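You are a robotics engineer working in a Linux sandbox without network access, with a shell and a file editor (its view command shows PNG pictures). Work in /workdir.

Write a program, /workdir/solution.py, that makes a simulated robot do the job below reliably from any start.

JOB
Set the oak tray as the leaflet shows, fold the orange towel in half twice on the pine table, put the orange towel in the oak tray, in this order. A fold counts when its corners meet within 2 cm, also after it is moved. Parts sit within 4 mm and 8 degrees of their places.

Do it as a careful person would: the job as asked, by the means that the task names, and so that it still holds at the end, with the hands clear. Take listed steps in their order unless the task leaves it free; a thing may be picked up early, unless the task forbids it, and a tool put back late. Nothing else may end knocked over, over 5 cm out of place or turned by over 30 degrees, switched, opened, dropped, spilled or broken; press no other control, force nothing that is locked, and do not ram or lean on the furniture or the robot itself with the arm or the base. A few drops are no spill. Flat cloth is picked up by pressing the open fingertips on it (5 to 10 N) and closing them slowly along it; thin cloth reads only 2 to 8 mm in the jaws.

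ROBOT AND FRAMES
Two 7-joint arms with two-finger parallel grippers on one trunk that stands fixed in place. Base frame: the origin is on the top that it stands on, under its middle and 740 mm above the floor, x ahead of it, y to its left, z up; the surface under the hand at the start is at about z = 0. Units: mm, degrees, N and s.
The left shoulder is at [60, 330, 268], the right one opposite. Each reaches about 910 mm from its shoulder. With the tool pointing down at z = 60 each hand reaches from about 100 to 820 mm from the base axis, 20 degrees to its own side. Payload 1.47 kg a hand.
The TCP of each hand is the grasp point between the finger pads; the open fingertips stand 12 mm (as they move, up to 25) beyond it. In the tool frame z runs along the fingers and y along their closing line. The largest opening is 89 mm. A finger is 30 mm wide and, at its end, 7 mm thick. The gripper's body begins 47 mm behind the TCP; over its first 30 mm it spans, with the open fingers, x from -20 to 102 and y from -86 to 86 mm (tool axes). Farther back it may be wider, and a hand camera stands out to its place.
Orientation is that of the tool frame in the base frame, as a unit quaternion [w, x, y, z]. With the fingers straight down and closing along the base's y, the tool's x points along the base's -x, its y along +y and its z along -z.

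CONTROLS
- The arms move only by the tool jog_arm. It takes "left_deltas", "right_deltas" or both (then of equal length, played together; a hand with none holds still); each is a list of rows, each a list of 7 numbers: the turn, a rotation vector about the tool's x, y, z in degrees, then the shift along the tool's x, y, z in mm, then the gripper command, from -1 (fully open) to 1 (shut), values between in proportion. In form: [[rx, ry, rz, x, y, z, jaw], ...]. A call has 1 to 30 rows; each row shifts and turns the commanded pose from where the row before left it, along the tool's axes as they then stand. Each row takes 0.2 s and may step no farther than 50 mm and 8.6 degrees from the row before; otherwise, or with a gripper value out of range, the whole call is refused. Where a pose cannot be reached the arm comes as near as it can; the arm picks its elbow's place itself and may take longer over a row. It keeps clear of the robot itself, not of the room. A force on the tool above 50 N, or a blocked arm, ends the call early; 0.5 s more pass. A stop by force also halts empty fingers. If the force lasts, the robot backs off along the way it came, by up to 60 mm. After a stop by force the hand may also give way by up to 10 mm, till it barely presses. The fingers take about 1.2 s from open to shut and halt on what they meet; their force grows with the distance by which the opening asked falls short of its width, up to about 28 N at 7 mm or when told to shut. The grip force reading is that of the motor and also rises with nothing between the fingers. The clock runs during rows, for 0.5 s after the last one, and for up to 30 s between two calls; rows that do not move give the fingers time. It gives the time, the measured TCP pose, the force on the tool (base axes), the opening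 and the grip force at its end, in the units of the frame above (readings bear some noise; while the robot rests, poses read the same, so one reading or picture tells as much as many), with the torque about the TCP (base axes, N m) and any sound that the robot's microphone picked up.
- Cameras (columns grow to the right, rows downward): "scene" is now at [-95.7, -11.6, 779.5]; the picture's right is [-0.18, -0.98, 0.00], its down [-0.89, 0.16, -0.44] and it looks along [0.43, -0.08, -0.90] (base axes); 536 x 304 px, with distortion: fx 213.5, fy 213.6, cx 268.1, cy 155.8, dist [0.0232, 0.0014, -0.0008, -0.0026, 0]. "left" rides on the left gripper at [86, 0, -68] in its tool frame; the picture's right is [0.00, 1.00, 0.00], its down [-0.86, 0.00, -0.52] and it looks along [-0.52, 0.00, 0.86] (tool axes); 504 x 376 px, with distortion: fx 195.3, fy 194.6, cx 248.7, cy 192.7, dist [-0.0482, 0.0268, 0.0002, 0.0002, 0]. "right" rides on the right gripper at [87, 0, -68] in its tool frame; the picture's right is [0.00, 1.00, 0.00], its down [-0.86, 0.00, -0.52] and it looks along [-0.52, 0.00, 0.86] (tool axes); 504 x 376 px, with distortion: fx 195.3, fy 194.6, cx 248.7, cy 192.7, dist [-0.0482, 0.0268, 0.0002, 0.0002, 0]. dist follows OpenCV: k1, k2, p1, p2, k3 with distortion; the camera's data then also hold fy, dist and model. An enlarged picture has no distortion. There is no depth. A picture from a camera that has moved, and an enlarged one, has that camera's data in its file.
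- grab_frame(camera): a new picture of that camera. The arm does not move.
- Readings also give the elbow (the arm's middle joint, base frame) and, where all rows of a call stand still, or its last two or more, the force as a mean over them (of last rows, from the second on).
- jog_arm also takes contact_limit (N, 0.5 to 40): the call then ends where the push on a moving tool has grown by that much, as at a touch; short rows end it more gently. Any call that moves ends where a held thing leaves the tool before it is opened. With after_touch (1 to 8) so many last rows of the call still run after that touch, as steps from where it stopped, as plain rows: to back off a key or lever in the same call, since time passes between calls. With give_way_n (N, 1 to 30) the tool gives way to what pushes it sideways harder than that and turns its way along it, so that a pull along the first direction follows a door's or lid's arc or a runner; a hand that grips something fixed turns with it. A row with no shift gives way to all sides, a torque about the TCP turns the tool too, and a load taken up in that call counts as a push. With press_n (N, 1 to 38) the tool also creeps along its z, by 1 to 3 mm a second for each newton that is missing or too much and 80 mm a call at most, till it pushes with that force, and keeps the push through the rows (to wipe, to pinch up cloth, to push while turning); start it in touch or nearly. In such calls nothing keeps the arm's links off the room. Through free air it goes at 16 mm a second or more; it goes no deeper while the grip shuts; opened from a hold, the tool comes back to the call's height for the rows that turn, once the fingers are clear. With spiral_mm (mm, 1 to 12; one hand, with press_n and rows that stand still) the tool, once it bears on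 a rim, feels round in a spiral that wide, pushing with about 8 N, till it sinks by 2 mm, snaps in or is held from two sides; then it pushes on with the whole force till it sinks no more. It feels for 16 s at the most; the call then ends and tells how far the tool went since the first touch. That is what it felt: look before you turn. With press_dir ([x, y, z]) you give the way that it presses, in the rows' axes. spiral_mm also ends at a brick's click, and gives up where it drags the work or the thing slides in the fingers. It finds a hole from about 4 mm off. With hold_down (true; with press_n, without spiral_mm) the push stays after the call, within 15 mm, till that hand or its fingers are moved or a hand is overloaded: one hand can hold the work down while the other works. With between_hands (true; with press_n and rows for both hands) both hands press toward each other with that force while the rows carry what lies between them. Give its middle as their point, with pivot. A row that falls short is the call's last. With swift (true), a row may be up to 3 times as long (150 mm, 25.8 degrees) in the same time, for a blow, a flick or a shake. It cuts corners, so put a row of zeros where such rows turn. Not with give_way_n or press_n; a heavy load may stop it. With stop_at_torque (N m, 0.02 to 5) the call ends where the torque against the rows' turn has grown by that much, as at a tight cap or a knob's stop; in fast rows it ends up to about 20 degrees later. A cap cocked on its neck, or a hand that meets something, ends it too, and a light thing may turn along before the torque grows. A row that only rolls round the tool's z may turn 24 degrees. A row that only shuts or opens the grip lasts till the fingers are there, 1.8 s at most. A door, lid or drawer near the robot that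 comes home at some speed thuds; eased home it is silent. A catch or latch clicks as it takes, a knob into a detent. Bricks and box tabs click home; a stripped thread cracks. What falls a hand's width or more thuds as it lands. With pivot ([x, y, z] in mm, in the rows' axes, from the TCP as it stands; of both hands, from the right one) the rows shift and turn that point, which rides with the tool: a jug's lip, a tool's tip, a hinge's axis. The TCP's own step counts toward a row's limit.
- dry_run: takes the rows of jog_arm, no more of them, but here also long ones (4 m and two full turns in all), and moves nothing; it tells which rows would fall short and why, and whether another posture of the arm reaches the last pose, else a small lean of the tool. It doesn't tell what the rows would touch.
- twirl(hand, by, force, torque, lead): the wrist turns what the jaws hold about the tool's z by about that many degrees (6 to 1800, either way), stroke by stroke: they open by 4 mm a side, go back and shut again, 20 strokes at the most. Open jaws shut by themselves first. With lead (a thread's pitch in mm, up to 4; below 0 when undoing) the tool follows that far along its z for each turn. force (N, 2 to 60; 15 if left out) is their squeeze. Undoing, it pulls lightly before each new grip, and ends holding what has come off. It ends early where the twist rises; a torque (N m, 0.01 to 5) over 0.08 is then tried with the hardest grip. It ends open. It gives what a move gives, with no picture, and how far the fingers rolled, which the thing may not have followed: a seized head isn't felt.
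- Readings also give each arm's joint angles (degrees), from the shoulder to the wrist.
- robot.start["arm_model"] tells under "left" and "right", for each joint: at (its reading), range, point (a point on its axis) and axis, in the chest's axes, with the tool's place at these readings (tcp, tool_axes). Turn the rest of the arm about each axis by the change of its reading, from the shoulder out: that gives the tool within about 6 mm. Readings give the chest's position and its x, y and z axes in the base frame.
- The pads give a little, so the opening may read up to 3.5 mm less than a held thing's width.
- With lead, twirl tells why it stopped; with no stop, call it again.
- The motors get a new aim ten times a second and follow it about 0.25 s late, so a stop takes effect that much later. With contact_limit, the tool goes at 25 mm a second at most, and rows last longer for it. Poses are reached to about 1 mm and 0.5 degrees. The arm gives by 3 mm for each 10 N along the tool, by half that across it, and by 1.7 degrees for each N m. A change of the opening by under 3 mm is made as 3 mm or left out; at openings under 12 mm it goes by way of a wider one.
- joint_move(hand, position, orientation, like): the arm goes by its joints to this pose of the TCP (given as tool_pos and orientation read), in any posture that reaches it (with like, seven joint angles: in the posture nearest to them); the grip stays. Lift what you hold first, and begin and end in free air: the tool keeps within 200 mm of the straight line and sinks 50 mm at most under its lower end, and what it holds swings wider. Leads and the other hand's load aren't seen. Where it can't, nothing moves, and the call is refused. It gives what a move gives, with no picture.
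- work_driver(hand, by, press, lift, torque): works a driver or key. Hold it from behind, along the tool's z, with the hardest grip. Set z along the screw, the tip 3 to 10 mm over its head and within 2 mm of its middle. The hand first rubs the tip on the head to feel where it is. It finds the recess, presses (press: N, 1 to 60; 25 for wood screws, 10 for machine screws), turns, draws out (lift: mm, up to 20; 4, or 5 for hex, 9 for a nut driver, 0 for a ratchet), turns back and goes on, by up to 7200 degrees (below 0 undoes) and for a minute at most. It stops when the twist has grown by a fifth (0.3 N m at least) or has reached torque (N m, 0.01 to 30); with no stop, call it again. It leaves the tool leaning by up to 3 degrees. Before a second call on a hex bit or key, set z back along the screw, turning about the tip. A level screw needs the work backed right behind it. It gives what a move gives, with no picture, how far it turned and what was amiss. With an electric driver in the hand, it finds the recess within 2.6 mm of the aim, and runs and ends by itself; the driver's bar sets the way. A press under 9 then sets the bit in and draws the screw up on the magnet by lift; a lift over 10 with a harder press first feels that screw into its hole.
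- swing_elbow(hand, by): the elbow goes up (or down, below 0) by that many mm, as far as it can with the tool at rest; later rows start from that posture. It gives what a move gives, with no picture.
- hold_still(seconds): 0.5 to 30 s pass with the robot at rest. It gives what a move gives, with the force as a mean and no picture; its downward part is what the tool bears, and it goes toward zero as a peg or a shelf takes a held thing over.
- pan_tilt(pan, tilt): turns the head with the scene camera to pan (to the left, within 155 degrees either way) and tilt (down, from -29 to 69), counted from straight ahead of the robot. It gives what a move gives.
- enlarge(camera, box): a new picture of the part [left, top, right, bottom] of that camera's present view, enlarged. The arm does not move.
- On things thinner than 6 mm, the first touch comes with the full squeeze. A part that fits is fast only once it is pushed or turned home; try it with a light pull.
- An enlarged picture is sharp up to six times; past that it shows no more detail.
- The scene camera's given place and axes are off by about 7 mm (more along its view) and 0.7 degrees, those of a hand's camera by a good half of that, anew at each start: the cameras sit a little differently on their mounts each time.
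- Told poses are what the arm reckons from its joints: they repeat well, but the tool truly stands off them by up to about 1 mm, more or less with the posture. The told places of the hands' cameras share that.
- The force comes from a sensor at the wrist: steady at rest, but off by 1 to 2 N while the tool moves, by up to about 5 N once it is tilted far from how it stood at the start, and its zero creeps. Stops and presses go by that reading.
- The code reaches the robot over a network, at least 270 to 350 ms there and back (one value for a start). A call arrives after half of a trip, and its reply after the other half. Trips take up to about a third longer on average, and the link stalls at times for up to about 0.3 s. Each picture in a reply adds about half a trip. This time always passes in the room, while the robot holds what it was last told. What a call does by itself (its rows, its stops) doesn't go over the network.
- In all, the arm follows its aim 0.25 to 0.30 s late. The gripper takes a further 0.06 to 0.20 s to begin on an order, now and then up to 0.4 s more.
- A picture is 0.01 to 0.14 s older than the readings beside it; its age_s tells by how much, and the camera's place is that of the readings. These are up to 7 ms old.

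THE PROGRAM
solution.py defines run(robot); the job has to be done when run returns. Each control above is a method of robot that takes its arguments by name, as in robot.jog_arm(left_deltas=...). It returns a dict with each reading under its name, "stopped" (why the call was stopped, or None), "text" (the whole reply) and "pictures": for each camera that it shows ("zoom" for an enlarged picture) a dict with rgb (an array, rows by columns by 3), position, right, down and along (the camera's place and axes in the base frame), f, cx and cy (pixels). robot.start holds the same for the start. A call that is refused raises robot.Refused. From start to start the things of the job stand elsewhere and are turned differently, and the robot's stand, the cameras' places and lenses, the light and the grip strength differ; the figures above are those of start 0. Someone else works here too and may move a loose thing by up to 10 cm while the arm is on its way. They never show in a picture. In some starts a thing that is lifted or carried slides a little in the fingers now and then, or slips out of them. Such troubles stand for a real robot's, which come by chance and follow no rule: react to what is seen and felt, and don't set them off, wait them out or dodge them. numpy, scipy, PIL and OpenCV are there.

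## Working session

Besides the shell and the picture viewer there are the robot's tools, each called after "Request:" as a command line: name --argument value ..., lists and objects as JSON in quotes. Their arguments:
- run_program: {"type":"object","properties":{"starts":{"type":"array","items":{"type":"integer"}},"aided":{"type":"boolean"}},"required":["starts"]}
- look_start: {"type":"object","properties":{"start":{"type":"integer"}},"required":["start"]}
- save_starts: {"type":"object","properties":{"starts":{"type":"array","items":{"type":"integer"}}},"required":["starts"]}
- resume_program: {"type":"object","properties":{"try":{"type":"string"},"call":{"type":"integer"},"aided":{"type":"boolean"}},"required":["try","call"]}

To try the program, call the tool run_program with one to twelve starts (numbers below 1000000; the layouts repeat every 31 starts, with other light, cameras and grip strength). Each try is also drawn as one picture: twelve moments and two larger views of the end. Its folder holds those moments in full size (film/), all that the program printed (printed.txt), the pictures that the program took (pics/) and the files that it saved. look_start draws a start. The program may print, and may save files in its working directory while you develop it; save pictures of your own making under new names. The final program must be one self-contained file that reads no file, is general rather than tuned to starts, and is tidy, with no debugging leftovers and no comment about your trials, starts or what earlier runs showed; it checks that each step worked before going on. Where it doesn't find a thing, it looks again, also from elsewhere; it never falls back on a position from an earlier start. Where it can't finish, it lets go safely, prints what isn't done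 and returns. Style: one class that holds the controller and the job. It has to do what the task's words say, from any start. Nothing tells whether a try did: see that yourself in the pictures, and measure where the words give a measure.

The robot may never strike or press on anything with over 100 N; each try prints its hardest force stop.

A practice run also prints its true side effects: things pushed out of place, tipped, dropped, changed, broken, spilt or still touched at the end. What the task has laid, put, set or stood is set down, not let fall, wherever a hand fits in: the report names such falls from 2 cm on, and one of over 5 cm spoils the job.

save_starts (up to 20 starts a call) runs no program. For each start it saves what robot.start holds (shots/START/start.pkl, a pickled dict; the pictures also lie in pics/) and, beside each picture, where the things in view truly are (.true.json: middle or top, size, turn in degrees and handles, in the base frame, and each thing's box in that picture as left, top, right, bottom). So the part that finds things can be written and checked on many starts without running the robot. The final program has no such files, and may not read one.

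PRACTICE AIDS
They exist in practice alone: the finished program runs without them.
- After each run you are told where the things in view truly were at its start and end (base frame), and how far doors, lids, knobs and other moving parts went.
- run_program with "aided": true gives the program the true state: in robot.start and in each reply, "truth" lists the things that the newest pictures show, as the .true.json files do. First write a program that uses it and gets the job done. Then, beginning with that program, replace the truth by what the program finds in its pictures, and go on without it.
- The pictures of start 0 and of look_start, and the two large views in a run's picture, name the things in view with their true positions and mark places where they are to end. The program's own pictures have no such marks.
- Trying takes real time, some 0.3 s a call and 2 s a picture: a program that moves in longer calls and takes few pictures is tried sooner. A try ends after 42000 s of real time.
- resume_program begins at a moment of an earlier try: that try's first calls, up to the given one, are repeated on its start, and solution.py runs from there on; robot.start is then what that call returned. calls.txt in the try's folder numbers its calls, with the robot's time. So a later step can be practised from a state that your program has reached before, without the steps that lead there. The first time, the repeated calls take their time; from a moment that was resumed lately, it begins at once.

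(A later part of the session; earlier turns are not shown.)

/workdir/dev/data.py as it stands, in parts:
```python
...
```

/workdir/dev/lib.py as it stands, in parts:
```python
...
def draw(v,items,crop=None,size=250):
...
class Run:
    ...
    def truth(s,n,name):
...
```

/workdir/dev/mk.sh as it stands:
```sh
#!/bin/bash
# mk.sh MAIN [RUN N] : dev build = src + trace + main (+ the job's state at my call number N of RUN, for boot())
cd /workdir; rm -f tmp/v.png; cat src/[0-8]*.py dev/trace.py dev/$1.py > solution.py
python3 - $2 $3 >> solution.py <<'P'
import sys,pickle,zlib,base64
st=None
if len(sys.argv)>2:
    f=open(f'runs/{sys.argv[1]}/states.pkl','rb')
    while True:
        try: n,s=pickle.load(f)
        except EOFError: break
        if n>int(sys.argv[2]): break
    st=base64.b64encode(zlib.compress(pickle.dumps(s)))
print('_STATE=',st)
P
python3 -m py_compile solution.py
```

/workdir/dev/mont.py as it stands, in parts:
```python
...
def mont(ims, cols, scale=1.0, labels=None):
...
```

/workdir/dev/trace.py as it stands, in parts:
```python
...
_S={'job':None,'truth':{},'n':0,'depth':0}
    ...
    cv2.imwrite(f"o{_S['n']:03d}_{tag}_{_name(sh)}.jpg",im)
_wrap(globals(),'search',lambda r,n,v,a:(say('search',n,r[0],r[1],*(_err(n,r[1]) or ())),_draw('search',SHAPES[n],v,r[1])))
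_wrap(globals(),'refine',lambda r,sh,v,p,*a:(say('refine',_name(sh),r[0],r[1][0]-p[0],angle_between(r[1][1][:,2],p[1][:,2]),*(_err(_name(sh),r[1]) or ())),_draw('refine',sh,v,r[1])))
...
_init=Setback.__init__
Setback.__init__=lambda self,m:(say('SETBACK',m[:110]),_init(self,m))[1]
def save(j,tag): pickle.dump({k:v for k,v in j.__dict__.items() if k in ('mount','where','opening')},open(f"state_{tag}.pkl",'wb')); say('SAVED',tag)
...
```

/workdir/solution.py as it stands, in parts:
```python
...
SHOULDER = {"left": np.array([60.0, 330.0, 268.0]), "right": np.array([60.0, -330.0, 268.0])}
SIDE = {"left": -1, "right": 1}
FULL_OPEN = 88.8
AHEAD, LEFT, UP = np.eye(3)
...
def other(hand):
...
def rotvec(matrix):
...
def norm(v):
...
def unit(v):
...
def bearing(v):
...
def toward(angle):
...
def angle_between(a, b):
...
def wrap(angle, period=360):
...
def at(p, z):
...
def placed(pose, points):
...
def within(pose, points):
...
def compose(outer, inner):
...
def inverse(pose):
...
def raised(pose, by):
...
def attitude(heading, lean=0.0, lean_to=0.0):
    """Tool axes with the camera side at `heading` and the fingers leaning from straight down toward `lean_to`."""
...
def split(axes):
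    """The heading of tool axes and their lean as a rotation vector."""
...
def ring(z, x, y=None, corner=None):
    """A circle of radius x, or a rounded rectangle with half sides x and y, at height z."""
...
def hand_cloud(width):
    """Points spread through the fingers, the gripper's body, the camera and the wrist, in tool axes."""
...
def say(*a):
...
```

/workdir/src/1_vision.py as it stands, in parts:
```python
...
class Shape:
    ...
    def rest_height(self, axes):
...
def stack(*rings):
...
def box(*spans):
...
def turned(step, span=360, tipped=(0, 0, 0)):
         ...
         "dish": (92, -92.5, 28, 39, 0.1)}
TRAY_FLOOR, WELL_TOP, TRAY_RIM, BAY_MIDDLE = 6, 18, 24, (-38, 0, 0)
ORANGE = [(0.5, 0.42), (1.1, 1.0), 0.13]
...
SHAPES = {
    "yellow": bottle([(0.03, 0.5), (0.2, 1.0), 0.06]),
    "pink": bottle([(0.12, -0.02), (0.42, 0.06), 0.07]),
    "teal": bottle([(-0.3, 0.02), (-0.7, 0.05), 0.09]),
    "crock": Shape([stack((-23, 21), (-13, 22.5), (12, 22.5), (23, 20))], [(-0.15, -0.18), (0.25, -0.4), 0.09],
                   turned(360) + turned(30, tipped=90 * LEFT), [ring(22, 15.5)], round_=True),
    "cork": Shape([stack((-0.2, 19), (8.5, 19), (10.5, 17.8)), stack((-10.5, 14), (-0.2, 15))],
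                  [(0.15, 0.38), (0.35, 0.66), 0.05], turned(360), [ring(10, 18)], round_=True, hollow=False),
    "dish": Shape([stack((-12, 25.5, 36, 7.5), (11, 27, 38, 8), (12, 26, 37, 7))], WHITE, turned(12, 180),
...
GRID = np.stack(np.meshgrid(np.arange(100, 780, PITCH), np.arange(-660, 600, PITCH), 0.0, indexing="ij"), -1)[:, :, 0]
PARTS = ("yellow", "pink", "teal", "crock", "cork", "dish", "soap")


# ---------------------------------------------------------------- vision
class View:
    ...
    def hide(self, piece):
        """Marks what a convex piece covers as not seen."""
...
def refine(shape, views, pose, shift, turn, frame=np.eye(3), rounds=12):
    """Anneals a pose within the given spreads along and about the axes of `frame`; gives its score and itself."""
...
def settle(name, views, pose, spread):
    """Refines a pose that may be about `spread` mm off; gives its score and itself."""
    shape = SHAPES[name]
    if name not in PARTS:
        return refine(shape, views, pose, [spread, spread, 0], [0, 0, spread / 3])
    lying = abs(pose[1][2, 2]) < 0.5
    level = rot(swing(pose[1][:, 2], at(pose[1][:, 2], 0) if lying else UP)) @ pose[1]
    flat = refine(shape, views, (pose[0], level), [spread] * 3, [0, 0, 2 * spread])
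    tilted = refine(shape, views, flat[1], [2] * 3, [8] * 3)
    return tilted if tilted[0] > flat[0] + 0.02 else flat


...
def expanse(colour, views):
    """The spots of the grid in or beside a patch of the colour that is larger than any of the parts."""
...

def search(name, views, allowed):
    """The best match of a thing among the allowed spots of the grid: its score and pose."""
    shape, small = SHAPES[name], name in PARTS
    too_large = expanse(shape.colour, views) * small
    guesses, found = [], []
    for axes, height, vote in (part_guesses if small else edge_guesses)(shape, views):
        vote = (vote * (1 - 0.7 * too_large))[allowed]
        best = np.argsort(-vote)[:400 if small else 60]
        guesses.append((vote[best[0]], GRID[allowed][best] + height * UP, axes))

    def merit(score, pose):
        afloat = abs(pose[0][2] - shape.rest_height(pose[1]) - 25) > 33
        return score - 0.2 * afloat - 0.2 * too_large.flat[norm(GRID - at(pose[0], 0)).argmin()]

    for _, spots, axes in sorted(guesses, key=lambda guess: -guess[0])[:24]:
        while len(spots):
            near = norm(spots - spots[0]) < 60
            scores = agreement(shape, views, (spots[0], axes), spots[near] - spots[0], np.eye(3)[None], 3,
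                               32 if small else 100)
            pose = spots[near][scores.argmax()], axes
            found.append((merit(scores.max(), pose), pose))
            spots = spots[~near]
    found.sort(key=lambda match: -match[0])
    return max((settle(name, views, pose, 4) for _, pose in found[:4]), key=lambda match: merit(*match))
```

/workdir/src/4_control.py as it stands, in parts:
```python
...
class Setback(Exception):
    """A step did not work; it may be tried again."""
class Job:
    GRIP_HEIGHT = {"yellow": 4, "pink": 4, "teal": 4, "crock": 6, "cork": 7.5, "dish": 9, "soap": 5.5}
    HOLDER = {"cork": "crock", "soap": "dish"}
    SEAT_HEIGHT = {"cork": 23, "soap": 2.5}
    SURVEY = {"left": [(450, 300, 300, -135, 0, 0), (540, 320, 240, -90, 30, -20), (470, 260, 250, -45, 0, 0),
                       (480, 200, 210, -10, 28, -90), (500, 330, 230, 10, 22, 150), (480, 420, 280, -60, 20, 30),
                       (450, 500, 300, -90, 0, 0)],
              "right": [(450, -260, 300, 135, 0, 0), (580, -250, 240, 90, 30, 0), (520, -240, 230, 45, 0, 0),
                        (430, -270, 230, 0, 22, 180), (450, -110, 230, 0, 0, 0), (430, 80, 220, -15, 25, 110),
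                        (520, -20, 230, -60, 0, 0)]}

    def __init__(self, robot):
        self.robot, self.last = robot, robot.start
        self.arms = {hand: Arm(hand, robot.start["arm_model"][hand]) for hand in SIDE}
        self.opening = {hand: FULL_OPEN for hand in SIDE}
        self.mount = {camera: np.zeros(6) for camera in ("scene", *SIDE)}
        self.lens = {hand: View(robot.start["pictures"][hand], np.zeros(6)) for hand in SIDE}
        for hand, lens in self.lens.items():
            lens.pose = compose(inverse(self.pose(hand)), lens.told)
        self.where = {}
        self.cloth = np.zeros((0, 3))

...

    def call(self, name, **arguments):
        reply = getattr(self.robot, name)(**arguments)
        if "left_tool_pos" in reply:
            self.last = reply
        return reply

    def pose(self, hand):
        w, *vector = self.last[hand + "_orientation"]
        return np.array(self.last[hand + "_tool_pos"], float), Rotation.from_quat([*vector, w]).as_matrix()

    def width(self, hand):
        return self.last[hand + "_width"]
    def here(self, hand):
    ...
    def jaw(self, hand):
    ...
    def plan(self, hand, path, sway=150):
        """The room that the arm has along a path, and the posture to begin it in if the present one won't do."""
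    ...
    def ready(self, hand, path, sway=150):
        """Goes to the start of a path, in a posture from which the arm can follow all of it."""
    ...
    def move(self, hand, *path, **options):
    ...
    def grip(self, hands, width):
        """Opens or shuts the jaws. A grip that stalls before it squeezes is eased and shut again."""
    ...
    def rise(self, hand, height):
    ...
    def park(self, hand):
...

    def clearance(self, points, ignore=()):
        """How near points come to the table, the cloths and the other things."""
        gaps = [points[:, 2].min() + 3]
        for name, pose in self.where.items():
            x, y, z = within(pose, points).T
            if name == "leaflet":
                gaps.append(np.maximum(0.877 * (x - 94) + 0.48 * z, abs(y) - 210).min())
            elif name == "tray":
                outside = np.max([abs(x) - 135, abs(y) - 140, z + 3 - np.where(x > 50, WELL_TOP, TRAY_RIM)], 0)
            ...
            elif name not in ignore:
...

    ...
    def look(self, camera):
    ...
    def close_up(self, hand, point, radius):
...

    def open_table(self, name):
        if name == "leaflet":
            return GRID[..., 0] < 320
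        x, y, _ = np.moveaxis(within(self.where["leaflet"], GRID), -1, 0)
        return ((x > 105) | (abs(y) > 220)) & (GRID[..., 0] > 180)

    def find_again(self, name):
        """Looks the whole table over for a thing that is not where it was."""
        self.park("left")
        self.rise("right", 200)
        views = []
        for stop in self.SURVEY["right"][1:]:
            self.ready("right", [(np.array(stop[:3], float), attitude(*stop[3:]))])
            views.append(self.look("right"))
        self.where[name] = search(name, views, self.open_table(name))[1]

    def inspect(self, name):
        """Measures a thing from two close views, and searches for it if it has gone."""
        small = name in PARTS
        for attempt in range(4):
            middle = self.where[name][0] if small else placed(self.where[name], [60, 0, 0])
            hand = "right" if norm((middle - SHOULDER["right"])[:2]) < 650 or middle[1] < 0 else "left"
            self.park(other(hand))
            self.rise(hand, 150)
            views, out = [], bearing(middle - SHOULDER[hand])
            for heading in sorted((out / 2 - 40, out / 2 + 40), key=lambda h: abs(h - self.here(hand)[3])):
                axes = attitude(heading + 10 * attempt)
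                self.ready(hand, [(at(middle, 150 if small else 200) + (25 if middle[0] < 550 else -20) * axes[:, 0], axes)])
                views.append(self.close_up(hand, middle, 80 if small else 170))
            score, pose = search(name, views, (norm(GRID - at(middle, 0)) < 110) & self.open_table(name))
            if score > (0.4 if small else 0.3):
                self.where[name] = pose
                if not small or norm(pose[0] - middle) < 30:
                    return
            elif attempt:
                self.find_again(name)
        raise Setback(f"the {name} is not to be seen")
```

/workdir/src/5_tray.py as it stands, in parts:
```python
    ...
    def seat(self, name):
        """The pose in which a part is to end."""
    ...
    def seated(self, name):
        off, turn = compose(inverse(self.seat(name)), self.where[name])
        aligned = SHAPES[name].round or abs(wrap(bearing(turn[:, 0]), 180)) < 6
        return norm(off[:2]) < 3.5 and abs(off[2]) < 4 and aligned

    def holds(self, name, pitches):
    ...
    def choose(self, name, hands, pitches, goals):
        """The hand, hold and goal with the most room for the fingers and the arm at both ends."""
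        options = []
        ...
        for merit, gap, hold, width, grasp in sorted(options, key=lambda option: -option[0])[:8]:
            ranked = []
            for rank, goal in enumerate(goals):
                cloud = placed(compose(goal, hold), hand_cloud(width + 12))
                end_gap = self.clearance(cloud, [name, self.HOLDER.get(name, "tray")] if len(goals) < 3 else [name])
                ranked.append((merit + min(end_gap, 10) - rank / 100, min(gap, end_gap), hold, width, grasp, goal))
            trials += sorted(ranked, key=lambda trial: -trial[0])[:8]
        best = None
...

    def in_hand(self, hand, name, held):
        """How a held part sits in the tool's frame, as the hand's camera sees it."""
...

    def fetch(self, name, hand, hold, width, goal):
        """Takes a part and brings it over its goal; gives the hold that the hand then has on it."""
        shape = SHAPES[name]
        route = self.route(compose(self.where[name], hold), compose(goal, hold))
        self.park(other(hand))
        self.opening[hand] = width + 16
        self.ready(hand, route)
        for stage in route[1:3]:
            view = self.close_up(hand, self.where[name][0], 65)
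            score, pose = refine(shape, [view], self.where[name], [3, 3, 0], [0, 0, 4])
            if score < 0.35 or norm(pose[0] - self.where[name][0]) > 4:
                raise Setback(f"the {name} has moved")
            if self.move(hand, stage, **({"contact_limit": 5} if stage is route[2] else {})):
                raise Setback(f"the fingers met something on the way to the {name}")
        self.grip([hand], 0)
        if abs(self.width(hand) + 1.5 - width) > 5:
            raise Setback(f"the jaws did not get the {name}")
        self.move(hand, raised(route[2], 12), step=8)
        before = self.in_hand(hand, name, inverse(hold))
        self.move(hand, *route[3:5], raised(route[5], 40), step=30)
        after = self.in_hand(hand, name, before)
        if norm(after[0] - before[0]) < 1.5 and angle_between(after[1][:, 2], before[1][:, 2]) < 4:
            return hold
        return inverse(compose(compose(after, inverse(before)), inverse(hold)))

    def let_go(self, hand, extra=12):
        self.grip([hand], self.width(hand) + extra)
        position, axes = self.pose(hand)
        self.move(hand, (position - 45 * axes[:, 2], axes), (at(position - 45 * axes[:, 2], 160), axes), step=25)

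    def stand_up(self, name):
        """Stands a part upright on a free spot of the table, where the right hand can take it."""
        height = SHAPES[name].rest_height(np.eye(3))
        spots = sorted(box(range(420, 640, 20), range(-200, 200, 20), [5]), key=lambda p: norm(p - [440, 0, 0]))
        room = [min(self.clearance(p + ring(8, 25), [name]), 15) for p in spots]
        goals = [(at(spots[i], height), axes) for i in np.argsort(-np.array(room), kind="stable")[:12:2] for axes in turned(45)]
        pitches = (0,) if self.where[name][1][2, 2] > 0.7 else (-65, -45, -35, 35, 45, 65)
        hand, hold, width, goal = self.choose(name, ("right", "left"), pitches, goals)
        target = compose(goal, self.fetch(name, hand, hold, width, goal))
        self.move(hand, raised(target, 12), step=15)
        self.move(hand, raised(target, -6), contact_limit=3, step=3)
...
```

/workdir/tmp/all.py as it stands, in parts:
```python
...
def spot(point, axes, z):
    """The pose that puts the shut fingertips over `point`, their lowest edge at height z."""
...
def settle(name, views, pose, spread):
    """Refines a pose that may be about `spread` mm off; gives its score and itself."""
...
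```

View /workdir/tmp/v.png

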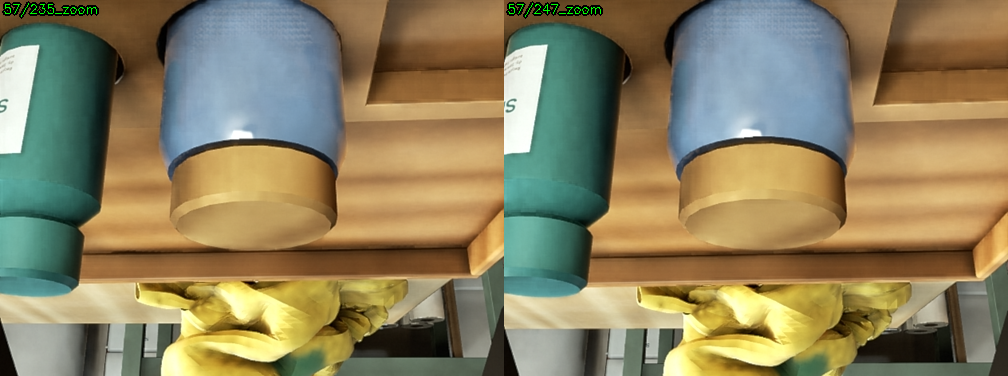

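```bash
cd /workdir; python3 - <<'E'
s=open('src/1_vision.py').read()
s=s.replace('''stack((-0.2, 19), (8.5, 19), (10.5, 17.8)), stack((-10.5, 14), (-0.2, 15))''','''stack((-2.5, 19), (8, 19), (10.5, 17)), stack((-10.5, 14), (-2.5, 15))''').replace("[ring(10, 18)]","[ring(9, 18.2)]")
s=s.replace("return refine(shape, views, pose, [spread, spread, 0], [0, 0, spread / 3])","return refine(shape, views, pose, [spread, spread, 3 * (name == \"tray\")], [0, 0, spread / 3])")
s=s.replace("too_large = expanse(shape.colour, views) * small","too_large = expanse(shape.colour, views) * (name in BRIGHT_PARTS)")
s=s.replace('''"dish", "soap")
''','''"dish", "soap")
BRIGHT_PARTS = ("yellow", "pink", "teal", "crock", "soap")
''')
open('src/1_vision.py','w').write(s)
s=open('src/4_control.py').read()
s=s.replace('"cork": 23,','"cork": 25.5,').replace('"cork": 7.5','"cork": 6.5')
s=s.replace('''        self.where = {}
''','''        self.where, self.match, self.set, self.held = {}, {}, [], None
''')
s=s.replace('''            self.last = reply
        return reply''','''            self.last = reply
        if self.held:
            name, hand, hold = self.held
            if "left the tool" in reply["text"] or self.width(hand) < 12:
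                self.held = None
            else:
                self.where[name] = compose(self.pose(hand), inverse(hold))
        return reply''').replace("def call(self, name, **arguments):\n        reply = getattr(self.robot, name)","def call(self, control, **arguments):\n        reply = getattr(self.robot, control)")
s=s[:s.index('    def open_table')]+'''    def open_table(self, name):
        if name == "leaflet":
            return GRID[..., 0] < 320
        x, y, _ = np.moveaxis(within(self.where["leaflet"], GRID), -1, 0)
        return ((x > 105) | (abs(y) > 220)) & (abs(GRID[..., 0] - 450) < 270)

    def find_again(self, name, tried):
        """Looks the whole table over for a thing that is not at the spots tried."""
        self.park("left")
        self.rise("right", 200)
        views = []
        for stop in self.SURVEY["right"][1:]:
            self.ready("right", [(np.array(stop[:3], float), attitude(*stop[3:]))])
            views.append(self.look("right"))
        untried = np.all([norm(GRID - at(point, 0)) > 35 for point in tried], 0)
        self.where[name] = search(name, views, self.open_table(name) & untried)[1]

    def focus(self, name):
        position = self.where[name][0]
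        return at(position, min(position[2], 55)) if name in PARTS else placed(self.where[name], [70, 0, 0])

    def view_on(self, hand, name):
        """A close view of a thing, less what the parts in the hand or in the tray cover."""
        view = self.close_up(hand, self.focus(name), 75 if name in PARTS else 165)
        for part in self.set * (name == "tray") + list(self.held[:1] if self.held else ()):
            view.hide(placed(self.where[part], SHAPES[part].points))
        return view

    def still_there(self, hand, name):
        view, before = self.view_on(hand, name), self.where[name]
        score, pose = refine(SHAPES[name], [view], before, [3, 3, 0], [0, 0, 4 if name in PARTS else 0.5])
        across = np.cross(pose[0] - before[0], unit(self.focus(name) - view.pose[0]))
        return score > 0.6 * self.match[name] and norm(across) < 4

    def inspect(self, name):
        """Measures a thing from opposite sides, and searches for it if it has gone."""
        tried = []
        for attempt in range(6):
            middle, paths = self.focus(name), {}
            for hand in ("right", "left"):
                out = bearing(middle - SHOULDER[hand]) / 2 + 25 * (attempt % 2)
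                headings = sorted((out - 75, out + 75), key=lambda heading: abs(heading - self.here(hand)[3]))
                paths[hand] = [(at(middle, 150) + 15 * toward(heading), attitude(heading)) for heading in headings]
            hand = self.held[1] if self.held else max(paths, key=lambda hand: min(self.plan(hand, paths[hand])[0], 4))
            self.park(other(hand))
            self.rise(hand, 150)
            self.ready(hand, paths[hand])
            views = [self.view_on(hand, name)]
            self.move(hand, paths[hand][1])
            views.append(self.view_on(hand, name))
            score, pose = search(name, views, (norm(GRID - at(self.where[name][0], 0)) < 110) & self.open_table(name))
            if score > 0.42 - 0.02 * attempt:
                self.where[name], self.match[name] = pose, score
                if norm(self.focus(name) - middle) < 30:
                    return
            elif attempt % 2:
                tried.append(middle)
                self.find_again(name, tried)
        raise Setback(f"the {name} is not to be seen")
'''
open('src/4_control.py','w').write(s)
s=open('src/5_tray.py').read()
s=s.replace('''        aligned = SHAPES[name].round or abs(wrap(bearing(turn[:, 0]), 180)) < 6
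        return norm(off[:2]) < 3.5 and abs(off[2]) < 4 and aligned''','''        aligned = SHAPES[name].round or abs(wrap(bearing(turn[:, 0]), 180)) < 6
        centred = norm(off[:2]) < (3 if name in self.HOLDER else 5)
        return centred and aligned and abs(off[2]) < 4 and angle_between(turn[:, 2], UP) < 7''')
s=s.replace('''            for rank, goal in enumerate(goals):
                cloud = placed(compose(goal, hold), hand_cloud(width + 12))
                end_gap = self.clearance(cloud, [name, self.HOLDER.get(name, "tray")] if len(goals) < 3 else [name])
                ranked.append((merit + min(end_gap, 10) - rank / 100, min(gap, end_gap), hold, width, grasp, goal))
''','''            for goal in goals:
                target = compose(goal, hold)
                end_gap = self.clearance(placed(target, cloud), [name, self.HOLDER.get(name)])
                turn = norm(rotvec(target[1] @ grasp[1].T))
                ranked.append((merit + min(end_gap, 10) - turn / 120, min(gap, end_gap), hold, width, grasp, goal))
''').replace("            ranked = []\n","            ranked, cloud = [], hand_cloud(width + 12)\n")
s=s[:s.index('    def in_hand')]+'''    def fetch(self, name, hand, hold, width, goal):
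        """Takes a part and brings it over its goal."""
        route = self.route(compose(self.where[name], hold), compose(goal, hold))
        self.park(other(hand))
        self.opening[hand] = width + 16
        self.ready(hand, route)
        for stage, care in zip(route[1:3], ({}, {"contact_limit": 5})):
            if not self.still_there(hand, name):
                raise Setback(f"the {name} has moved")
            if self.move(hand, stage, **care):
                raise Setback(f"the fingers met something on the way to the {name}")
        self.grip([hand], 0)
        if abs(self.width(hand) + 0.5 - width) > 5:
            raise Setback(f"the jaws did not get the {name}")
        self.held = name, hand, hold
        self.move(hand, *route[3:5], step=30)

    def let_go(self, hand, extra=12):
        self.held = None
        self.grip([hand], self.width(hand) + extra)
        position, axes = self.pose(hand)
        if position[2] < 140:
            self.move(hand, (position - 45 * axes[:, 2], axes), (at(position - 45 * axes[:, 2], 160), axes), step=25)
        self.opening[hand] = FULL_OPEN

    def free_spots(self, name):
        """Spots on the table that the right hand can reach, the clearest first."""
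        spots = sorted(box(range(420, 640, 20), range(-200, 200, 20), [5]), key=lambda p: norm(p - [440, 0, 0]))
        return sorted(spots, key=lambda p: -min(self.clearance(p + ring(0, 25), [name], table=False), 20))

    def set_down(self, spot):
        """Lowers the held part onto the table, turned as it is."""
        name, hand, hold = self.held
        axes = self.where[name][1]
        target = compose((at(spot, SHAPES[name].rest_height(axes)), axes), hold)
        self.rise(hand, 150)
        self.move(hand, (at(target[0], 150), target[1]), raised(target, 25), step=30)
        self.move(hand, raised(target, -6), contact_limit=3, step=3)
        self.let_go(hand, 20)

    def stand_up(self, name):
        """Stands a part upright on a free spot of the table, where the right hand can take it."""
        height = SHAPES[name].rest_height(np.eye(3))
        goals = [(at(spot, height), axes) for spot in self.free_spots(name)[:12:2] for axes in turned(45)]
        pitches = (0,) if self.where[name][1][2, 2] > 0.7 else (-65, -45, -35, 35, 45, 65)
        hand, hold, width, goal = self.choose(name, ("right", "left"), pitches, goals)
        self.fetch(name, hand, hold, width, goal)
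        self.set_down(goal[0])

    def insert(self, name):
        """Takes an upright part and lowers it into its place by touch."""
        goals = [compose(self.seat(name), (np.zeros(3), axes)) for axes in turned(30 if SHAPES[name].round else 180)]
        hand, hold, width, goal = self.choose(name, ["right"], [0], goals)
        over_seat = compose(inverse(self.seat(name)), compose(goal, hold))
        self.fetch(name, hand, hold, width, goal)
        if not self.still_there(hand, self.HOLDER.get(name, "tray")):
            self.inspect_tray()
        # The fingers don't fit into the dish beside the soap, so they stop at its rim.
        target = raised(compose(self.seat(name), over_seat), 13 * (name == "soap"))
        self.move(hand, (at(target[0], 150), target[1]), raised(target, 24), step=25)
        self.move(hand, raised(target, -3), contact_limit=3, step=2.5)
        if self.pose(hand)[0][2] - target[0][2] > 5:
            self.call("jog_arm", **{hand + "_deltas": [[0] * 6 + [1]] * 3}, press_n=6, spiral_mm=6)
        if self.pose(hand)[0][2] - target[0][2] > 6:
            raise Setback(f"the {name} does not go in")
        self.let_go(hand)

    def inspect_tray(self):
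        """Measures the tray; what is set in it moves along with it."""
        before = self.where["tray"]
        self.inspect("tray")
        for name in self.set:
            self.where[name] = compose(self.where["tray"], compose(inverse(before), self.where[name]))

    def set_part(self, name):
        for attempt in range(9):
            try:
                self.inspect(name)
                if attempt > 1 and not self.seated(name):
                    self.inspect_tray()
                if self.seated(name):
                    return self.set.append(name)
                if self.where[name][1][2, 2] < 0.7 or norm((self.where[name][0] - SHOULDER["right"])[:2]) > 690:
                    self.stand_up(name)
                else:
                    self.insert(name)
            except Setback as setback:
                print(f"Trying again: {setback}")
                self.free_hands()
        raise Setback(f"the {name} is not in its place")

    def free_hands(self):
        if self.held:
            self.set_down(self.free_spots(self.held[0])[0])
        for hand in SIDE:
            if self.opening[hand] < FULL_OPEN:
                self.let_go(hand, 12 * (self.opening[hand] == 0))

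    def set_tray(self):
        self.inspect_tray()
        # The tray lies on the table, so the height at which it is seen is an error of the camera's mount.
        self.mount["right"][:3] += self.where["tray"][0][2] * self.lens["right"].pose[1][2]
        self.where["tray"][0][2] = 0
        for name in PARTS:
            self.set_part(name)
'''
open('src/5_tray.py','w').write(s)
s=open('src/4_control.py').read()
s=s.replace("def clearance(self, points, ignore=()):","def clearance(self, points, ignore=(), table=True):").replace("gaps = [points[:, 2].min() + 3]","gaps = [points[:, 2].min() + 3] * table")
open('src/4_control.py','w').write(s)
E
cat > dev/tr.sh <<'E'
#!/bin/bash
# tr.sh RUN : the notable lines of a tray run
for d in /workdir/runs/$1_start*; do echo "== ${d##*/} $(tail -1 $d/say.txt | cut -c1-60)"; python3 - $d <<'P'
import sys,re
for l in open(sys.argv[1]+'/say.txt'):
    m=re.match(r'#(\d+) (search|refine) (\w+) (\S+).*err \[(\S+)\]',l); keep=True
    if m:
        e=max(abs(float(x)) for x in m[5].split(',')); keep=e>(8 if int(m[1])<25 else 2.2 if m[2]=='search' else 3.5) or int(m[1])>24 and float(m[4])<(.45 if m[2]=='search' else .33)
    elif re.search(r'calib|seated \w+ True|choose|grip \[|touch|SAVED',l): keep=False
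    elif 'seated' in l:
        keep=max(abs(float(x)) for x in re.search(r'\(\[(\S+)\]',l)[1].split(',')[:2])<25
    if keep: print(l.rstrip()[:150])
P
done
E
chmod +x dev/tr.sh; dev/mk.sh m_tray; python3 -m pyflakes solution.py 2>&1 | head
```

```text
python3.13: No module named pyflakes
```

Request:
run_program --starts '[57,74]' --aided true

```text
start 57: the program ran to its end; ended at 1369 s after 680 calls; force stops 0; side effects: none; picture: runs/034_start57/film.png
truly, at the start (base frame, mm): oak tray middle [572.0, -280.0, 12.0], turned 94.0 degrees; teal miniature middle [345.0, -9.0, 44.0], turned 90.0 degrees; pink miniature middle [334.0, 67.0, 44.0], turned -172.0 degrees; yellow miniature middle [408.0, 4.0, 36.0], turned -87.0 degrees; stoneware crock middle [328.0, -136.0, 31.0], turned -160.0 degrees; wide cork middle [397.0, -72.0, 15.0], turned 176.0 degrees; china dish middle [357.0, -378.0, 19.0], turned 119.0 degrees; olive soap tablet middle [345.0, -264.0, 19.0], turned 90.0 degrees; orange towel middle [610.0, 153.0, 20.0], its own corners [[618.0, 221.0, 3.0], [491.0, 137.0, 12.0], [665.0, 87.0, 3.0], [683.0, 190.0, 4.0]], 31% lying open; pine table top [340.0, -110.0, 0.0], turned -90.0 degrees; oak tray top [575.0, -318.0, 6.0], turned 94.0 degrees; toiletries board middle [345.0, -150.0, 4.0], turned 90.0 degrees; oak tray leaflet middle [175.0, -27.0, 133.0], turned 91.0 degrees
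truly, at the end (base frame, mm): oak tray middle [572.0, -280.0, 12.0], turned 94.0 degrees; teal miniature middle [536.0, -193.0, 42.0], turned 94.0 degrees; pink miniature middle [499.0, -194.0, 42.0], turned -169.0 degrees; yellow miniature middle [459.0, -198.0, 42.0], turned -82.0 degrees; stoneware crock middle [585.0, -189.0, 29.0], turned -156.0 degrees; wide cork middle [586.0, -189.0, 58.0], turned 179.0 degrees; china dish middle [357.0, -378.0, 19.0], turned 119.0 degrees; olive soap tablet middle [345.0, -264.0, 19.0], turned 90.0 degrees; orange towel middle [610.0, 153.0, 20.0], its own corners [[618.0, 221.0, 3.0], [491.0, 137.0, 12.0], [665.0, 87.0, 3.0], [683.0, 190.0, 4.0]], 31% lying open; pine table top [340.0, -110.0, 0.0], turned -90.0 degrees; oak tray top [574.0, -318.0, 6.0], turned 94.0 degrees; toiletries board middle [345.0, -150.0, 4.0], turned 90.0 degrees; oak tray leaflet middle [175.0, -27.0, 133.0], turned 91.0 degrees
Trying again: stopped in row 6 (right hand): the held thing left the tool; the commanded pose is now the measured one
Trying again: the cork is not to be seen
Trying again: the cork is not to be seen
Trying again: the cork is not to be seen
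Trying again: the cork is not to be seen
Trying again: the cork is not to be seen
Trying again: the cork is not to be seen
Trying again: the cork is not to be seen
Trying again: the cork is not to be seen

start 74: the program ran to its end; ended at 1374 s after 680 calls; force stops 0; side effects: none; picture: runs/034_start74/film.png
truly, at the start (base frame, mm): oak tray middle [573.0, -149.0, 12.0], turned 89.0 degrees; teal miniature middle [437.0, 41.0, 14.0], turned 88.0 degrees; pink miniature middle [372.0, 213.0, 14.0], turned -1.0 degrees; yellow miniature middle [345.0, 35.0, 44.0], turned 90.0 degrees; stoneware crock middle [345.0, -30.0, 31.0], turned 90.0 degrees; wide cork middle [418.0, 107.0, 11.0], turned -75.0 degrees; china dish middle [311.0, -276.0, 19.0], turned -45.0 degrees; olive soap tablet middle [312.0, -110.0, 19.0], turned -143.0 degrees; orange towel middle [633.0, 265.0, 23.0], its own corners [[617.0, 337.0, 3.0], [528.0, 230.0, 15.0], [718.0, 216.0, 3.0], [637.0, 337.0, 79.0]], 29% lying open; pine table top [340.0, -10.0, 0.0], turned -90.0 degrees; oak tray top [572.0, -187.0, 6.0], turned 89.0 degrees; toiletries board middle [345.0, -50.0, 4.0], turned 90.0 degrees; oak tray leaflet middle [168.0, 2.0, 133.0], turned 90.0 degrees; yellow t-shirt middle [606.0, -442.0, 31.0], its own corners (two of the hem, then the upper outer ends) [[574.0, -453.0, 9.0], [600.0, -460.0, 1.0], [664.0, -528.0, 1.0], [579.0, -342.0, 2.0]], the middle of its top edge [649.0, -425.0, 2.0], 22% lying open
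truly, at the end (base frame, mm): oak tray middle [574.0, -147.0, 12.0], turned 89.0 degrees; teal miniature middle [546.0, -56.0, 42.0], turned -18.0 degrees; pink miniature middle [507.0, -55.0, 42.0], turned -37.0 degrees; yellow miniature middle [468.0, -55.0, 42.0], turned 119.0 degrees; stoneware crock middle [595.0, -56.0, 29.0], turned 91.0 degrees; wide cork middle [594.0, -56.0, 56.0], turned -103.0 degrees; china dish middle [311.0, -276.0, 19.0], turned -45.0 degrees; olive soap tablet middle [312.0, -110.0, 19.0], turned -143.0 degrees; orange towel middle [633.0, 265.0, 23.0], its own corners [[617.0, 337.0, 3.0], [528.0, 230.0, 15.0], [718.0, 216.0, 3.0], [637.0, 337.0, 79.0]], 29% lying open; pine table top [340.0, -10.0, 0.0], turned -90.0 degrees; oak tray top [573.0, -185.0, 6.0], turned 89.0 degrees; toiletries board middle [345.0, -50.0, 4.0], turned 90.0 degrees; oak tray leaflet middle [169.0, 3.0, 133.0], turned 90.0 degrees
Trying again: the cork is not to be seen
Trying again: the cork is not to be seen
Trying again: the cork is not to be seen
Trying again: the cork is not to be seen
Trying again: the cork is not to be seen
Trying again: the cork is not to be seen
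Trying again: the cork is not to be seen
Trying again: the cork is not to be seen
```

```bash
cd /workdir; dev/tr.sh 034 | head -70
```

```text
== 034_start57 
#24 search leaflet .33 ([175,-51,.00] y1 t0) err [.10,-24.1] -.34 0
#28 search tray .60 ([572,-283,-1.4] y94 t0) err [.30,-2.8] -.11 0
#59 TEXT jog_arm [stopped in row 6 (right hand): the held thing left the tool; the commanded pose is now the measured one]
#59 SETBACK stopped in row 6 (right hand): the held thing left the tool; the commanded pose is now the measured one
#88 search tray .60 ([572,-283,.05] y94 t0) err [.40,-2.6] -.10 0
#148 search cork .48 ([398,-72,17.6] y-3 t25) err [.80,.10,2.6]  25
#164 search cork .27 ([577,-174,36] y1 t26) err [-9.2,15.0,-21.6]  5
#168 search cork .29 ([570,-180,34] y1 t16) err [-15.7,9.4,-23.9]  5
#181 search cork .28 ([621,-419,10.8] y4 t25) err [35,-230,-47]  5
#186 search cork .16 ([609,-383,3.5] y0 t0) err [23.2,-194,-54]  5
#191 search cork .21 ([525,-396,15.9] y4 t25) err [-61,-208,-42]  5
#204 search cork .21 ([664,-266,19.2] y0 t0) err [78,-77,-39]  5
#208 search cork .25 ([688,-354,11.3] y0 t0) err [102,-165,-47]  5
#212 search cork .21 ([693,-274,17.3] y0 t0) err [107,-85,-41]  5
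#225 search cork .21 ([685,-361,5.2] y0 t0) err [99,-172,-53]  5
#225 SETBACK the cork is not to be seen
#225 TIGHT right 3.1 ([688,-375,150] y-76 t180)
#230 search cork .24 ([621,-424,13.8] y0 t0) err [35,-235,-44]  5
#230 TIGHT right 3.7 ([683,-346,150] y99 t180)
#234 search cork .30 ([634,-421,8.8] y1 t17) err [48,-232,-49]  5
#247 search cork .49 ([587,-192,51] y1 t12) err [1.3,-3.5,-7.5]  5
#251 search cork .27 ([580,-153,8.0] y-2 t27) err [-5.8,36,-50]  5
#255 search cork .29 ([569,-179,33] y1 t15) err [-16.6,9.8,-25.1]  5
#268 search cork .28 ([623,-419,9.4] y4 t24) err [38,-230,-49]  5
#273 search cork .17 ([523,-390,6.3] y0 t0) err [-63,-201,-52]  5
#278 search cork .16 ([526,-404,11.3] y0 t0) err [-60,-215,-47]  5
#291 search cork .20 ([666,-268,14.6] y0 t0) err [80,-79,-43]  5
#291 SETBACK the cork is not to be seen
#295 search cork .26 ([699,-349,12.1] y0 t0) err [113,-160,-46]  5
#299 search cork .21 ([693,-275,16.9] y0 t0) err [107,-86,-41]  5
#312 search cork .48 ([588,-193,49] y1 t14) err [1.8,-4.0,-9.1]  5
#316 search cork .24 ([636,-205,16.2] y-2 t24) err [50,-16.3,-42]  5
#320 search cork .29 ([691,-209,9.2] y-1 t30) err [104,-19.7,-49]  5
#333 search cork .29 ([621,-421,8.1] y4 t22) err [35,-232,-50]  5
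#338 search cork .28 ([633,-427,2.8] y0 t0) err [47,-238,-55]  5
#343 search cork .20 ([532,-402,16.2] y-0 t26) err [-54,-213,-42]  5
#356 search cork .20 ([686,-363,3.2] y0 t0) err [100,-174,-55]  5
#356 SETBACK the cork is not to be seen
#356 TIGHT right 3.9 ([689,-377,150] y-76 t180)
#360 search cork .26 ([635,-420,9.5] y-1 t18) err [49,-231,-48]  5
#360 TIGHT right 3.6 ([684,-348,150] y99 t180)
#364 search cork .30 ([634,-420,7.9] y0 t16) err [48,-231,-50]  5
#377 search cork .51 ([587,-192,53] y1 t11) err [1.1,-3.3,-5.5]  5
#381 search cork .29 ([577,-174,36] y1 t27) err [-9.5,15.4,-21.8]  5
#385 search cork .30 ([570,-179,35] y1 t24) err [-16.4,10.4,-22.9]  5
#398 search cork .29 ([621,-417,12.1] y4 t24) err [35,-228,-46]  5
#403 search cork .18 ([687,-368,2.7] y0 t0) err [101,-179,-55]  5
#408 search cork .14 ([686,-371,3.4] y0 t0) err [100,-182,-55]  5
#421 search cork .21 ([677,-270,6.9] y0 t0) err [91,-82,-51]  5
#421 SETBACK the cork is not to be seen
#425 search cork .23 ([693,-271,3.6] y0 t0) err [107,-82,-54]  5
#429 search cork .22 ([693,-274,16.0] y0 t0) err [108,-85,-42]  5
#442 search cork .51 ([587,-192,51] y1 t12) err [1.4,-3.4,-6.7]  5
#446 search cork .23 ([577,-215,22.2] y0 t0) err [-8.5,-25.9,-36]  5
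#450 search cork .29 ([569,-179,34] y1 t23) err [-16.8,10.3,-23.7]  5
#463 search cork .27 ([628,-421,6.9] y1 t18) err [42,-232,-51]  5
#468 search cork .18 ([538,-395,15.2] y3 t19) err [-48,-206,-43]  5
#473 search cork .20 ([535,-399,21.8] y1 t10) err [-51,-210,-36]  5
#486 search cork .21 ([685,-361,5.7] y0 t0) err [99,-172,-52]  5
#486 SETBACK the cork is not to be seen
#486 TIGHT right 4.1 ([688,-376,150] y-76 t180)
#490 search cork .24 ([624,-424,13.7] y0 t0) err [38,-234,-44]  5
#490 TIGHT right 3.8 ([683,-346,150] y99 t180)
#494 search cork .30 ([633,-420,8.0] y3 t20) err [48,-231,-50]  5
#507 search cork .50 ([587,-192,52] y0 t12) err [1.2,-3.2,-6.5]  5
#511 search cork .28 ([577,-174,36] y2 t28) err [-9.5,15.1,-21.6]  5
#515 search cork .27 ([565,-176,27.4] y2 t28) err [-21.2,13.0,-31]  5
#528 search cork .20 ([676,-269,10.3] y0 t0) err [90,-80,-48]  5
#533 search cork .25 ([699,-352,5.7] y0 t0) err [113,-163,-52]  5
```

```bash
cd /workdir; ls runs | tail -3; for s in 57 74; do awk -F'[# ]' '$2<215' runs/034_start$s/say.txt | grep -E "cork|touch|crock .*err|TEXT|search tray" | head -36 | cut -c1-130 | grep -v "search cork \.[12]"; echo; done
cat > tmp/t5.py <<'E'
import sys,re; sys.path.insert(0,'dev')
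from lib import *
ims=[]
for d in ('034_start57','034_start74'):
    R=Run(d); ns=[int(l.split()[0][1:]) for l in open(R.d+'/say.txt') if 'search cork' in l][1:3]
    for n in ns:
        ks=[k for k in R.files if k<=n][-2:]; t=R.truth(n,'cork'); c=np.array(t['centre']); vs=[R.view(k) for k in ks]
        s,p=settle('cork',vs,(c,np.eye(3)),3); print(d,n,round(s,2),p[0]-c,angle_between(p[1][:,2],UP).round(),t['tilt'])
        ims+=[draw(v,[(SHAPES['cork'],p)],(c,40),260) for v in vs]
cv2.imwrite('tmp/v.png',mont(ims,4,1))
E
python3 tmp/t5.py 2>&1 | tail
```

```text
033_start57
034_start57
034_start74
#24 search tray .47 ([573,-283,-.68] y94 t0) err [.70,-2.9] -.10 0
#24 search crock .57 ([328,-136,30] y0 t0) err [.50,-.30,-.70]  0
#24 search cork .48 ([398,-72,16.2] y-3 t27) err [.90,-.40,1.2]  25
#28 search tray .60 ([572,-283,-1.4] y94 t0) err [.30,-2.8] -.11 0
#42 touch r [459.7, -198.0, 66.8] [-.30,.00,.70]
#59 TEXT jog_arm [stopped in row 6 (right hand): the held thing left the tool; the commanded pose is now the measured one]
#78 touch r [439.5, 3.3, 47.0] [-.10,-.20,.10]
#88 search tray .60 ([572,-283,.05] y94 t0) err [.40,-2.6] -.10 0
#98 touch r [498.8, -194.6, 66.0] [-.30,-.20,.70]
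#118 touch r [537.6, -193.2, 66.2] [.10,.10,1.0]
#128 search crock .67 ([329,-136,33] y0 t0) err [.50,-.20,1.5]  0
#130 refine crock .69 [.37,-.09,.00] .00 err [.90,-.30,1.5]  0
#132 refine crock .65 [.50,.07,.00] .00 err [1.0,-.10,1.5]  0
#138 touch r [585.6, -189.1, 54.2] [.10,.20,.20]
#144 search crock .61 ([585,-190,30] y-0 t3) err [.50,-2.1,1.4]  0
#148 search cork .48 ([398,-72,17.6] y-3 t25) err [.80,.10,2.6]  25
#148 seated cork False ([-188,118,-38] y-3 t25)
#148 choose cork right ([408,-70,40] y28 t155) 38 ([585,-190,81] y28 t180)
#150 refine cork .51 [1.1,-.23,.00] 1.2 err [1.9,-.10,2.6]  25
#152 refine cork .44 [2.0,.60,.00] .87 err [2.8,.70,2.6]  25
#156 refine crock .60 [.48,.13,.00] .27 err [1.0,-2.0,1.4]  0
#158 touch r [585.3, -190.2, 83.9] [-.40,.20,-.90]

#24 search tray .49 ([574,-150,-1.3] y89 t0) err [1.1,-1.0] .35 0
#24 search crock .58 ([347,-29.3,29.9] y0 t0) err [1.7,.70,-1.1]  0
#24 search cork .34 ([418,108,10.6] y0 t0) err [.30,1.3,-.40]  0
#29 search tray .58 ([574,-150,-1.4] y89 t0) err [.60,-1.1] .07 0
#43 touch r [467.8, -56.8, 66.1] [.20,.10,.30]
#66 touch l [488.0, 88.5, 50.4] [.10,-.10,-.50]
#84 touch r [508.2, -57.1, 65.7] [-.50,-.60,.30]
#104 touch r [468.0, 53.1, 47.5] [-.10,.10,.00]
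#120 touch r [547.0, -57.6, 66.3] [-.70,-.30,.30]
#130 search crock .71 ([346,-29.4,32] y0 t0) err [1.2,.60,1.4]  0
#132 refine crock .60 [.66,-.28,.00] .00 err [1.9,.30,1.4]  0
#134 refine crock .64 [.65,-.27,.00] .00 err [1.9,.30,1.4]  0
#140 touch r [596.3, -58.5, 54.1] [-.50,-.30,.10]
#146 search crock .68 ([596,-59,31] y0 t0) err [1.2,-.70,1.5]  0
#150 search cork .42 ([419,107,12.6] y-0 t4) err [.90,.40,1.6]  0
#150 seated cork False ([-177,166,-43] y-0 t4)
#150 choose cork right ([419,109,37] y8 t176) 38 ([596,-59,81] y-22 t180)
#152 refine cork .45 [-.47,-.73,.00] .24 err [.50,-.40,1.6]  0
#154 refine cork .45 [-.09,-.90,.00] .09 err [.90,-.50,1.6]  0
#158 refine crock .62 [-.60,-.47,.00] .00 err [.60,-1.2,1.5]  0
#160 touch r [596.8, -58.2, 86.6] [-.50,.10,.10]
#161 TEXT jog_arm [the right tool went since the first touch: [-1.4, 2.0, -4.4]]
#161 touch r [595.8, -56.0, 82.2] [-5.3,-3.1,9.3]

034_start57 148 0.48 [0.8 0.1 2.6] 25.0 25
034_start57 164 0.46 [ 0.  -0.9  1.7] 0.0 5
034_start74 150 0.4 [0.6 0.6 1.7] 0.0 0
034_start74 167 0.46 [ 1.2 -0.6  0.9] 0.0 3
```

View /workdir/tmp/v.png

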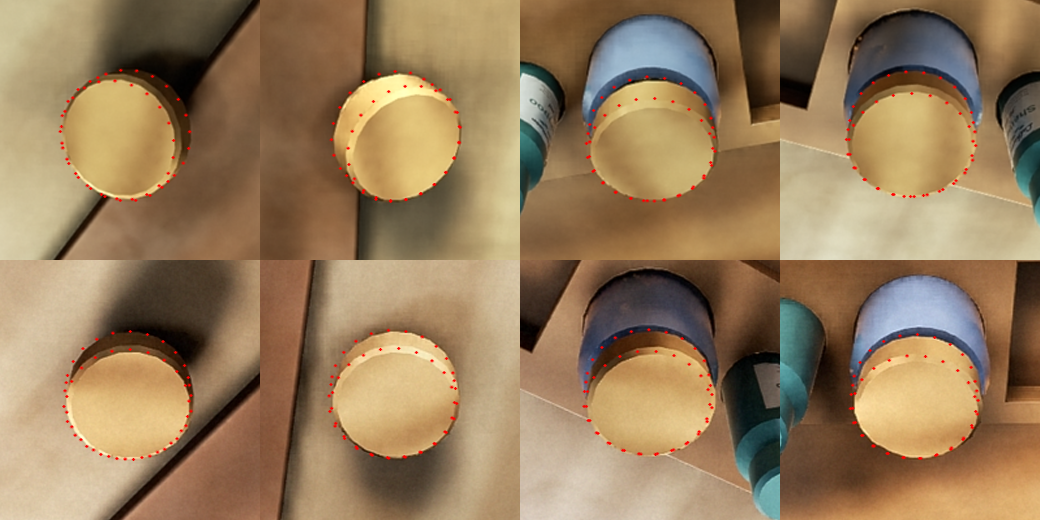

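```bash
cd /workdir; python3 - <<'E'
s=open('src/1_vision.py').read()
s=s.replace("6, 18, 24, (-38","6, 16.5, 24, (-38")
s=s.replace('''    return max((settle(name, views, pose, 4) for _, pose in found[:4]), key=lambda match: merit(*match))''','''    matches = [settle(name, views, pose, 4) for pose in [pose for _, pose in found[:4]] + list(expected)]
    return max(((merit(*match), match[1]) for match in matches), key=lambda match: match[0])''')
s=s.replace("def search(name, views, allowed):","def search(name, views, allowed, expected=()):").replace("among the allowed spots of the grid: its","at the allowed spots of the grid or near expected poses: its")
open('src/1_vision.py','w').write(s)
s=open('src/4_control.py').read()
s=s.replace('''            score, pose = search(name, views, (norm(GRID - at(self.where[name][0], 0)) < 110) & self.open_table(name))
            if score > 0.42 - 0.02 * attempt:''','''            near = norm(GRID - at(self.where[name][0], 0)) < 110
            score, pose = search(name, views, near & self.open_table(name), [self.where[name]])
            if score > 0.37 - 0.01 * attempt:''')
s=s.replace("self.open_table(name) & untried)[1]","self.open_table(name) & untried)[1]")
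open('src/4_control.py','w').write(s)
s=open('src/5_tray.py').read()
s=s.replace('''            raise Setback(f"the {name} does not go in")
        self.let_go(hand)
''','''            raise Setback(f"the {name} does not go in")
        self.let_go(hand)
        self.where[name] = compose(compose(self.seat(name), over_seat), inverse(hold))
        if name == "cork":
            self.press_cork(hand)

    def press_cork(self, hand):
        """Pushes the cork home with the shut fingertips, no harder than it takes."""
        position = self.where["cork"][0]
        home = spot(position, self.pose(hand)[1], self.seat("crock")[0][2] + self.SEAT_HEIGHT["cork"] + 10.5)
        self.grip([hand], 8)
        self.move(hand, raised(home, 16), step=25)
        self.move(hand, raised(home, -3), contact_limit=3, step=2.5)
        for force in (12, 24, 36):
            self.call("jog_arm", **{hand + "_deltas": [[0] * 6 + [self.jaw(hand)]] * 8}, press_n=force)
            if self.pose(hand)[0][2] < home[0][2] + 1:
                break
        self.rise(hand, 150)
        self.opening[hand] = FULL_OPEN
''')
open('src/5_tray.py','w').write(s)
s=open('dev/trace.py').read()
s=s.replace("lambda r,n,v,a:","lambda r,n,v,*a:")
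s=s.replace("Setback.__init__=lambda self,m:(say('SETBACK',m[:110]),_init(self,m))[1]","""def _sb(self,m):
    say('SETBACK',m[:110]); _init(self,m); _S[m]=_S.get(m,0)+1
    if _S[m]>_S.get('max',2): raise RuntimeError('dev stop')
Setback.__init__=_sb""")
s=s.replace("[-700:]","[-500:] if 'dev stop' not in traceback.format_exc()[-12:] else 'DEV STOP'")
open('dev/trace.py','w').write(s)
E
dev/mk.sh m_tray
```

```text
(no output)
```

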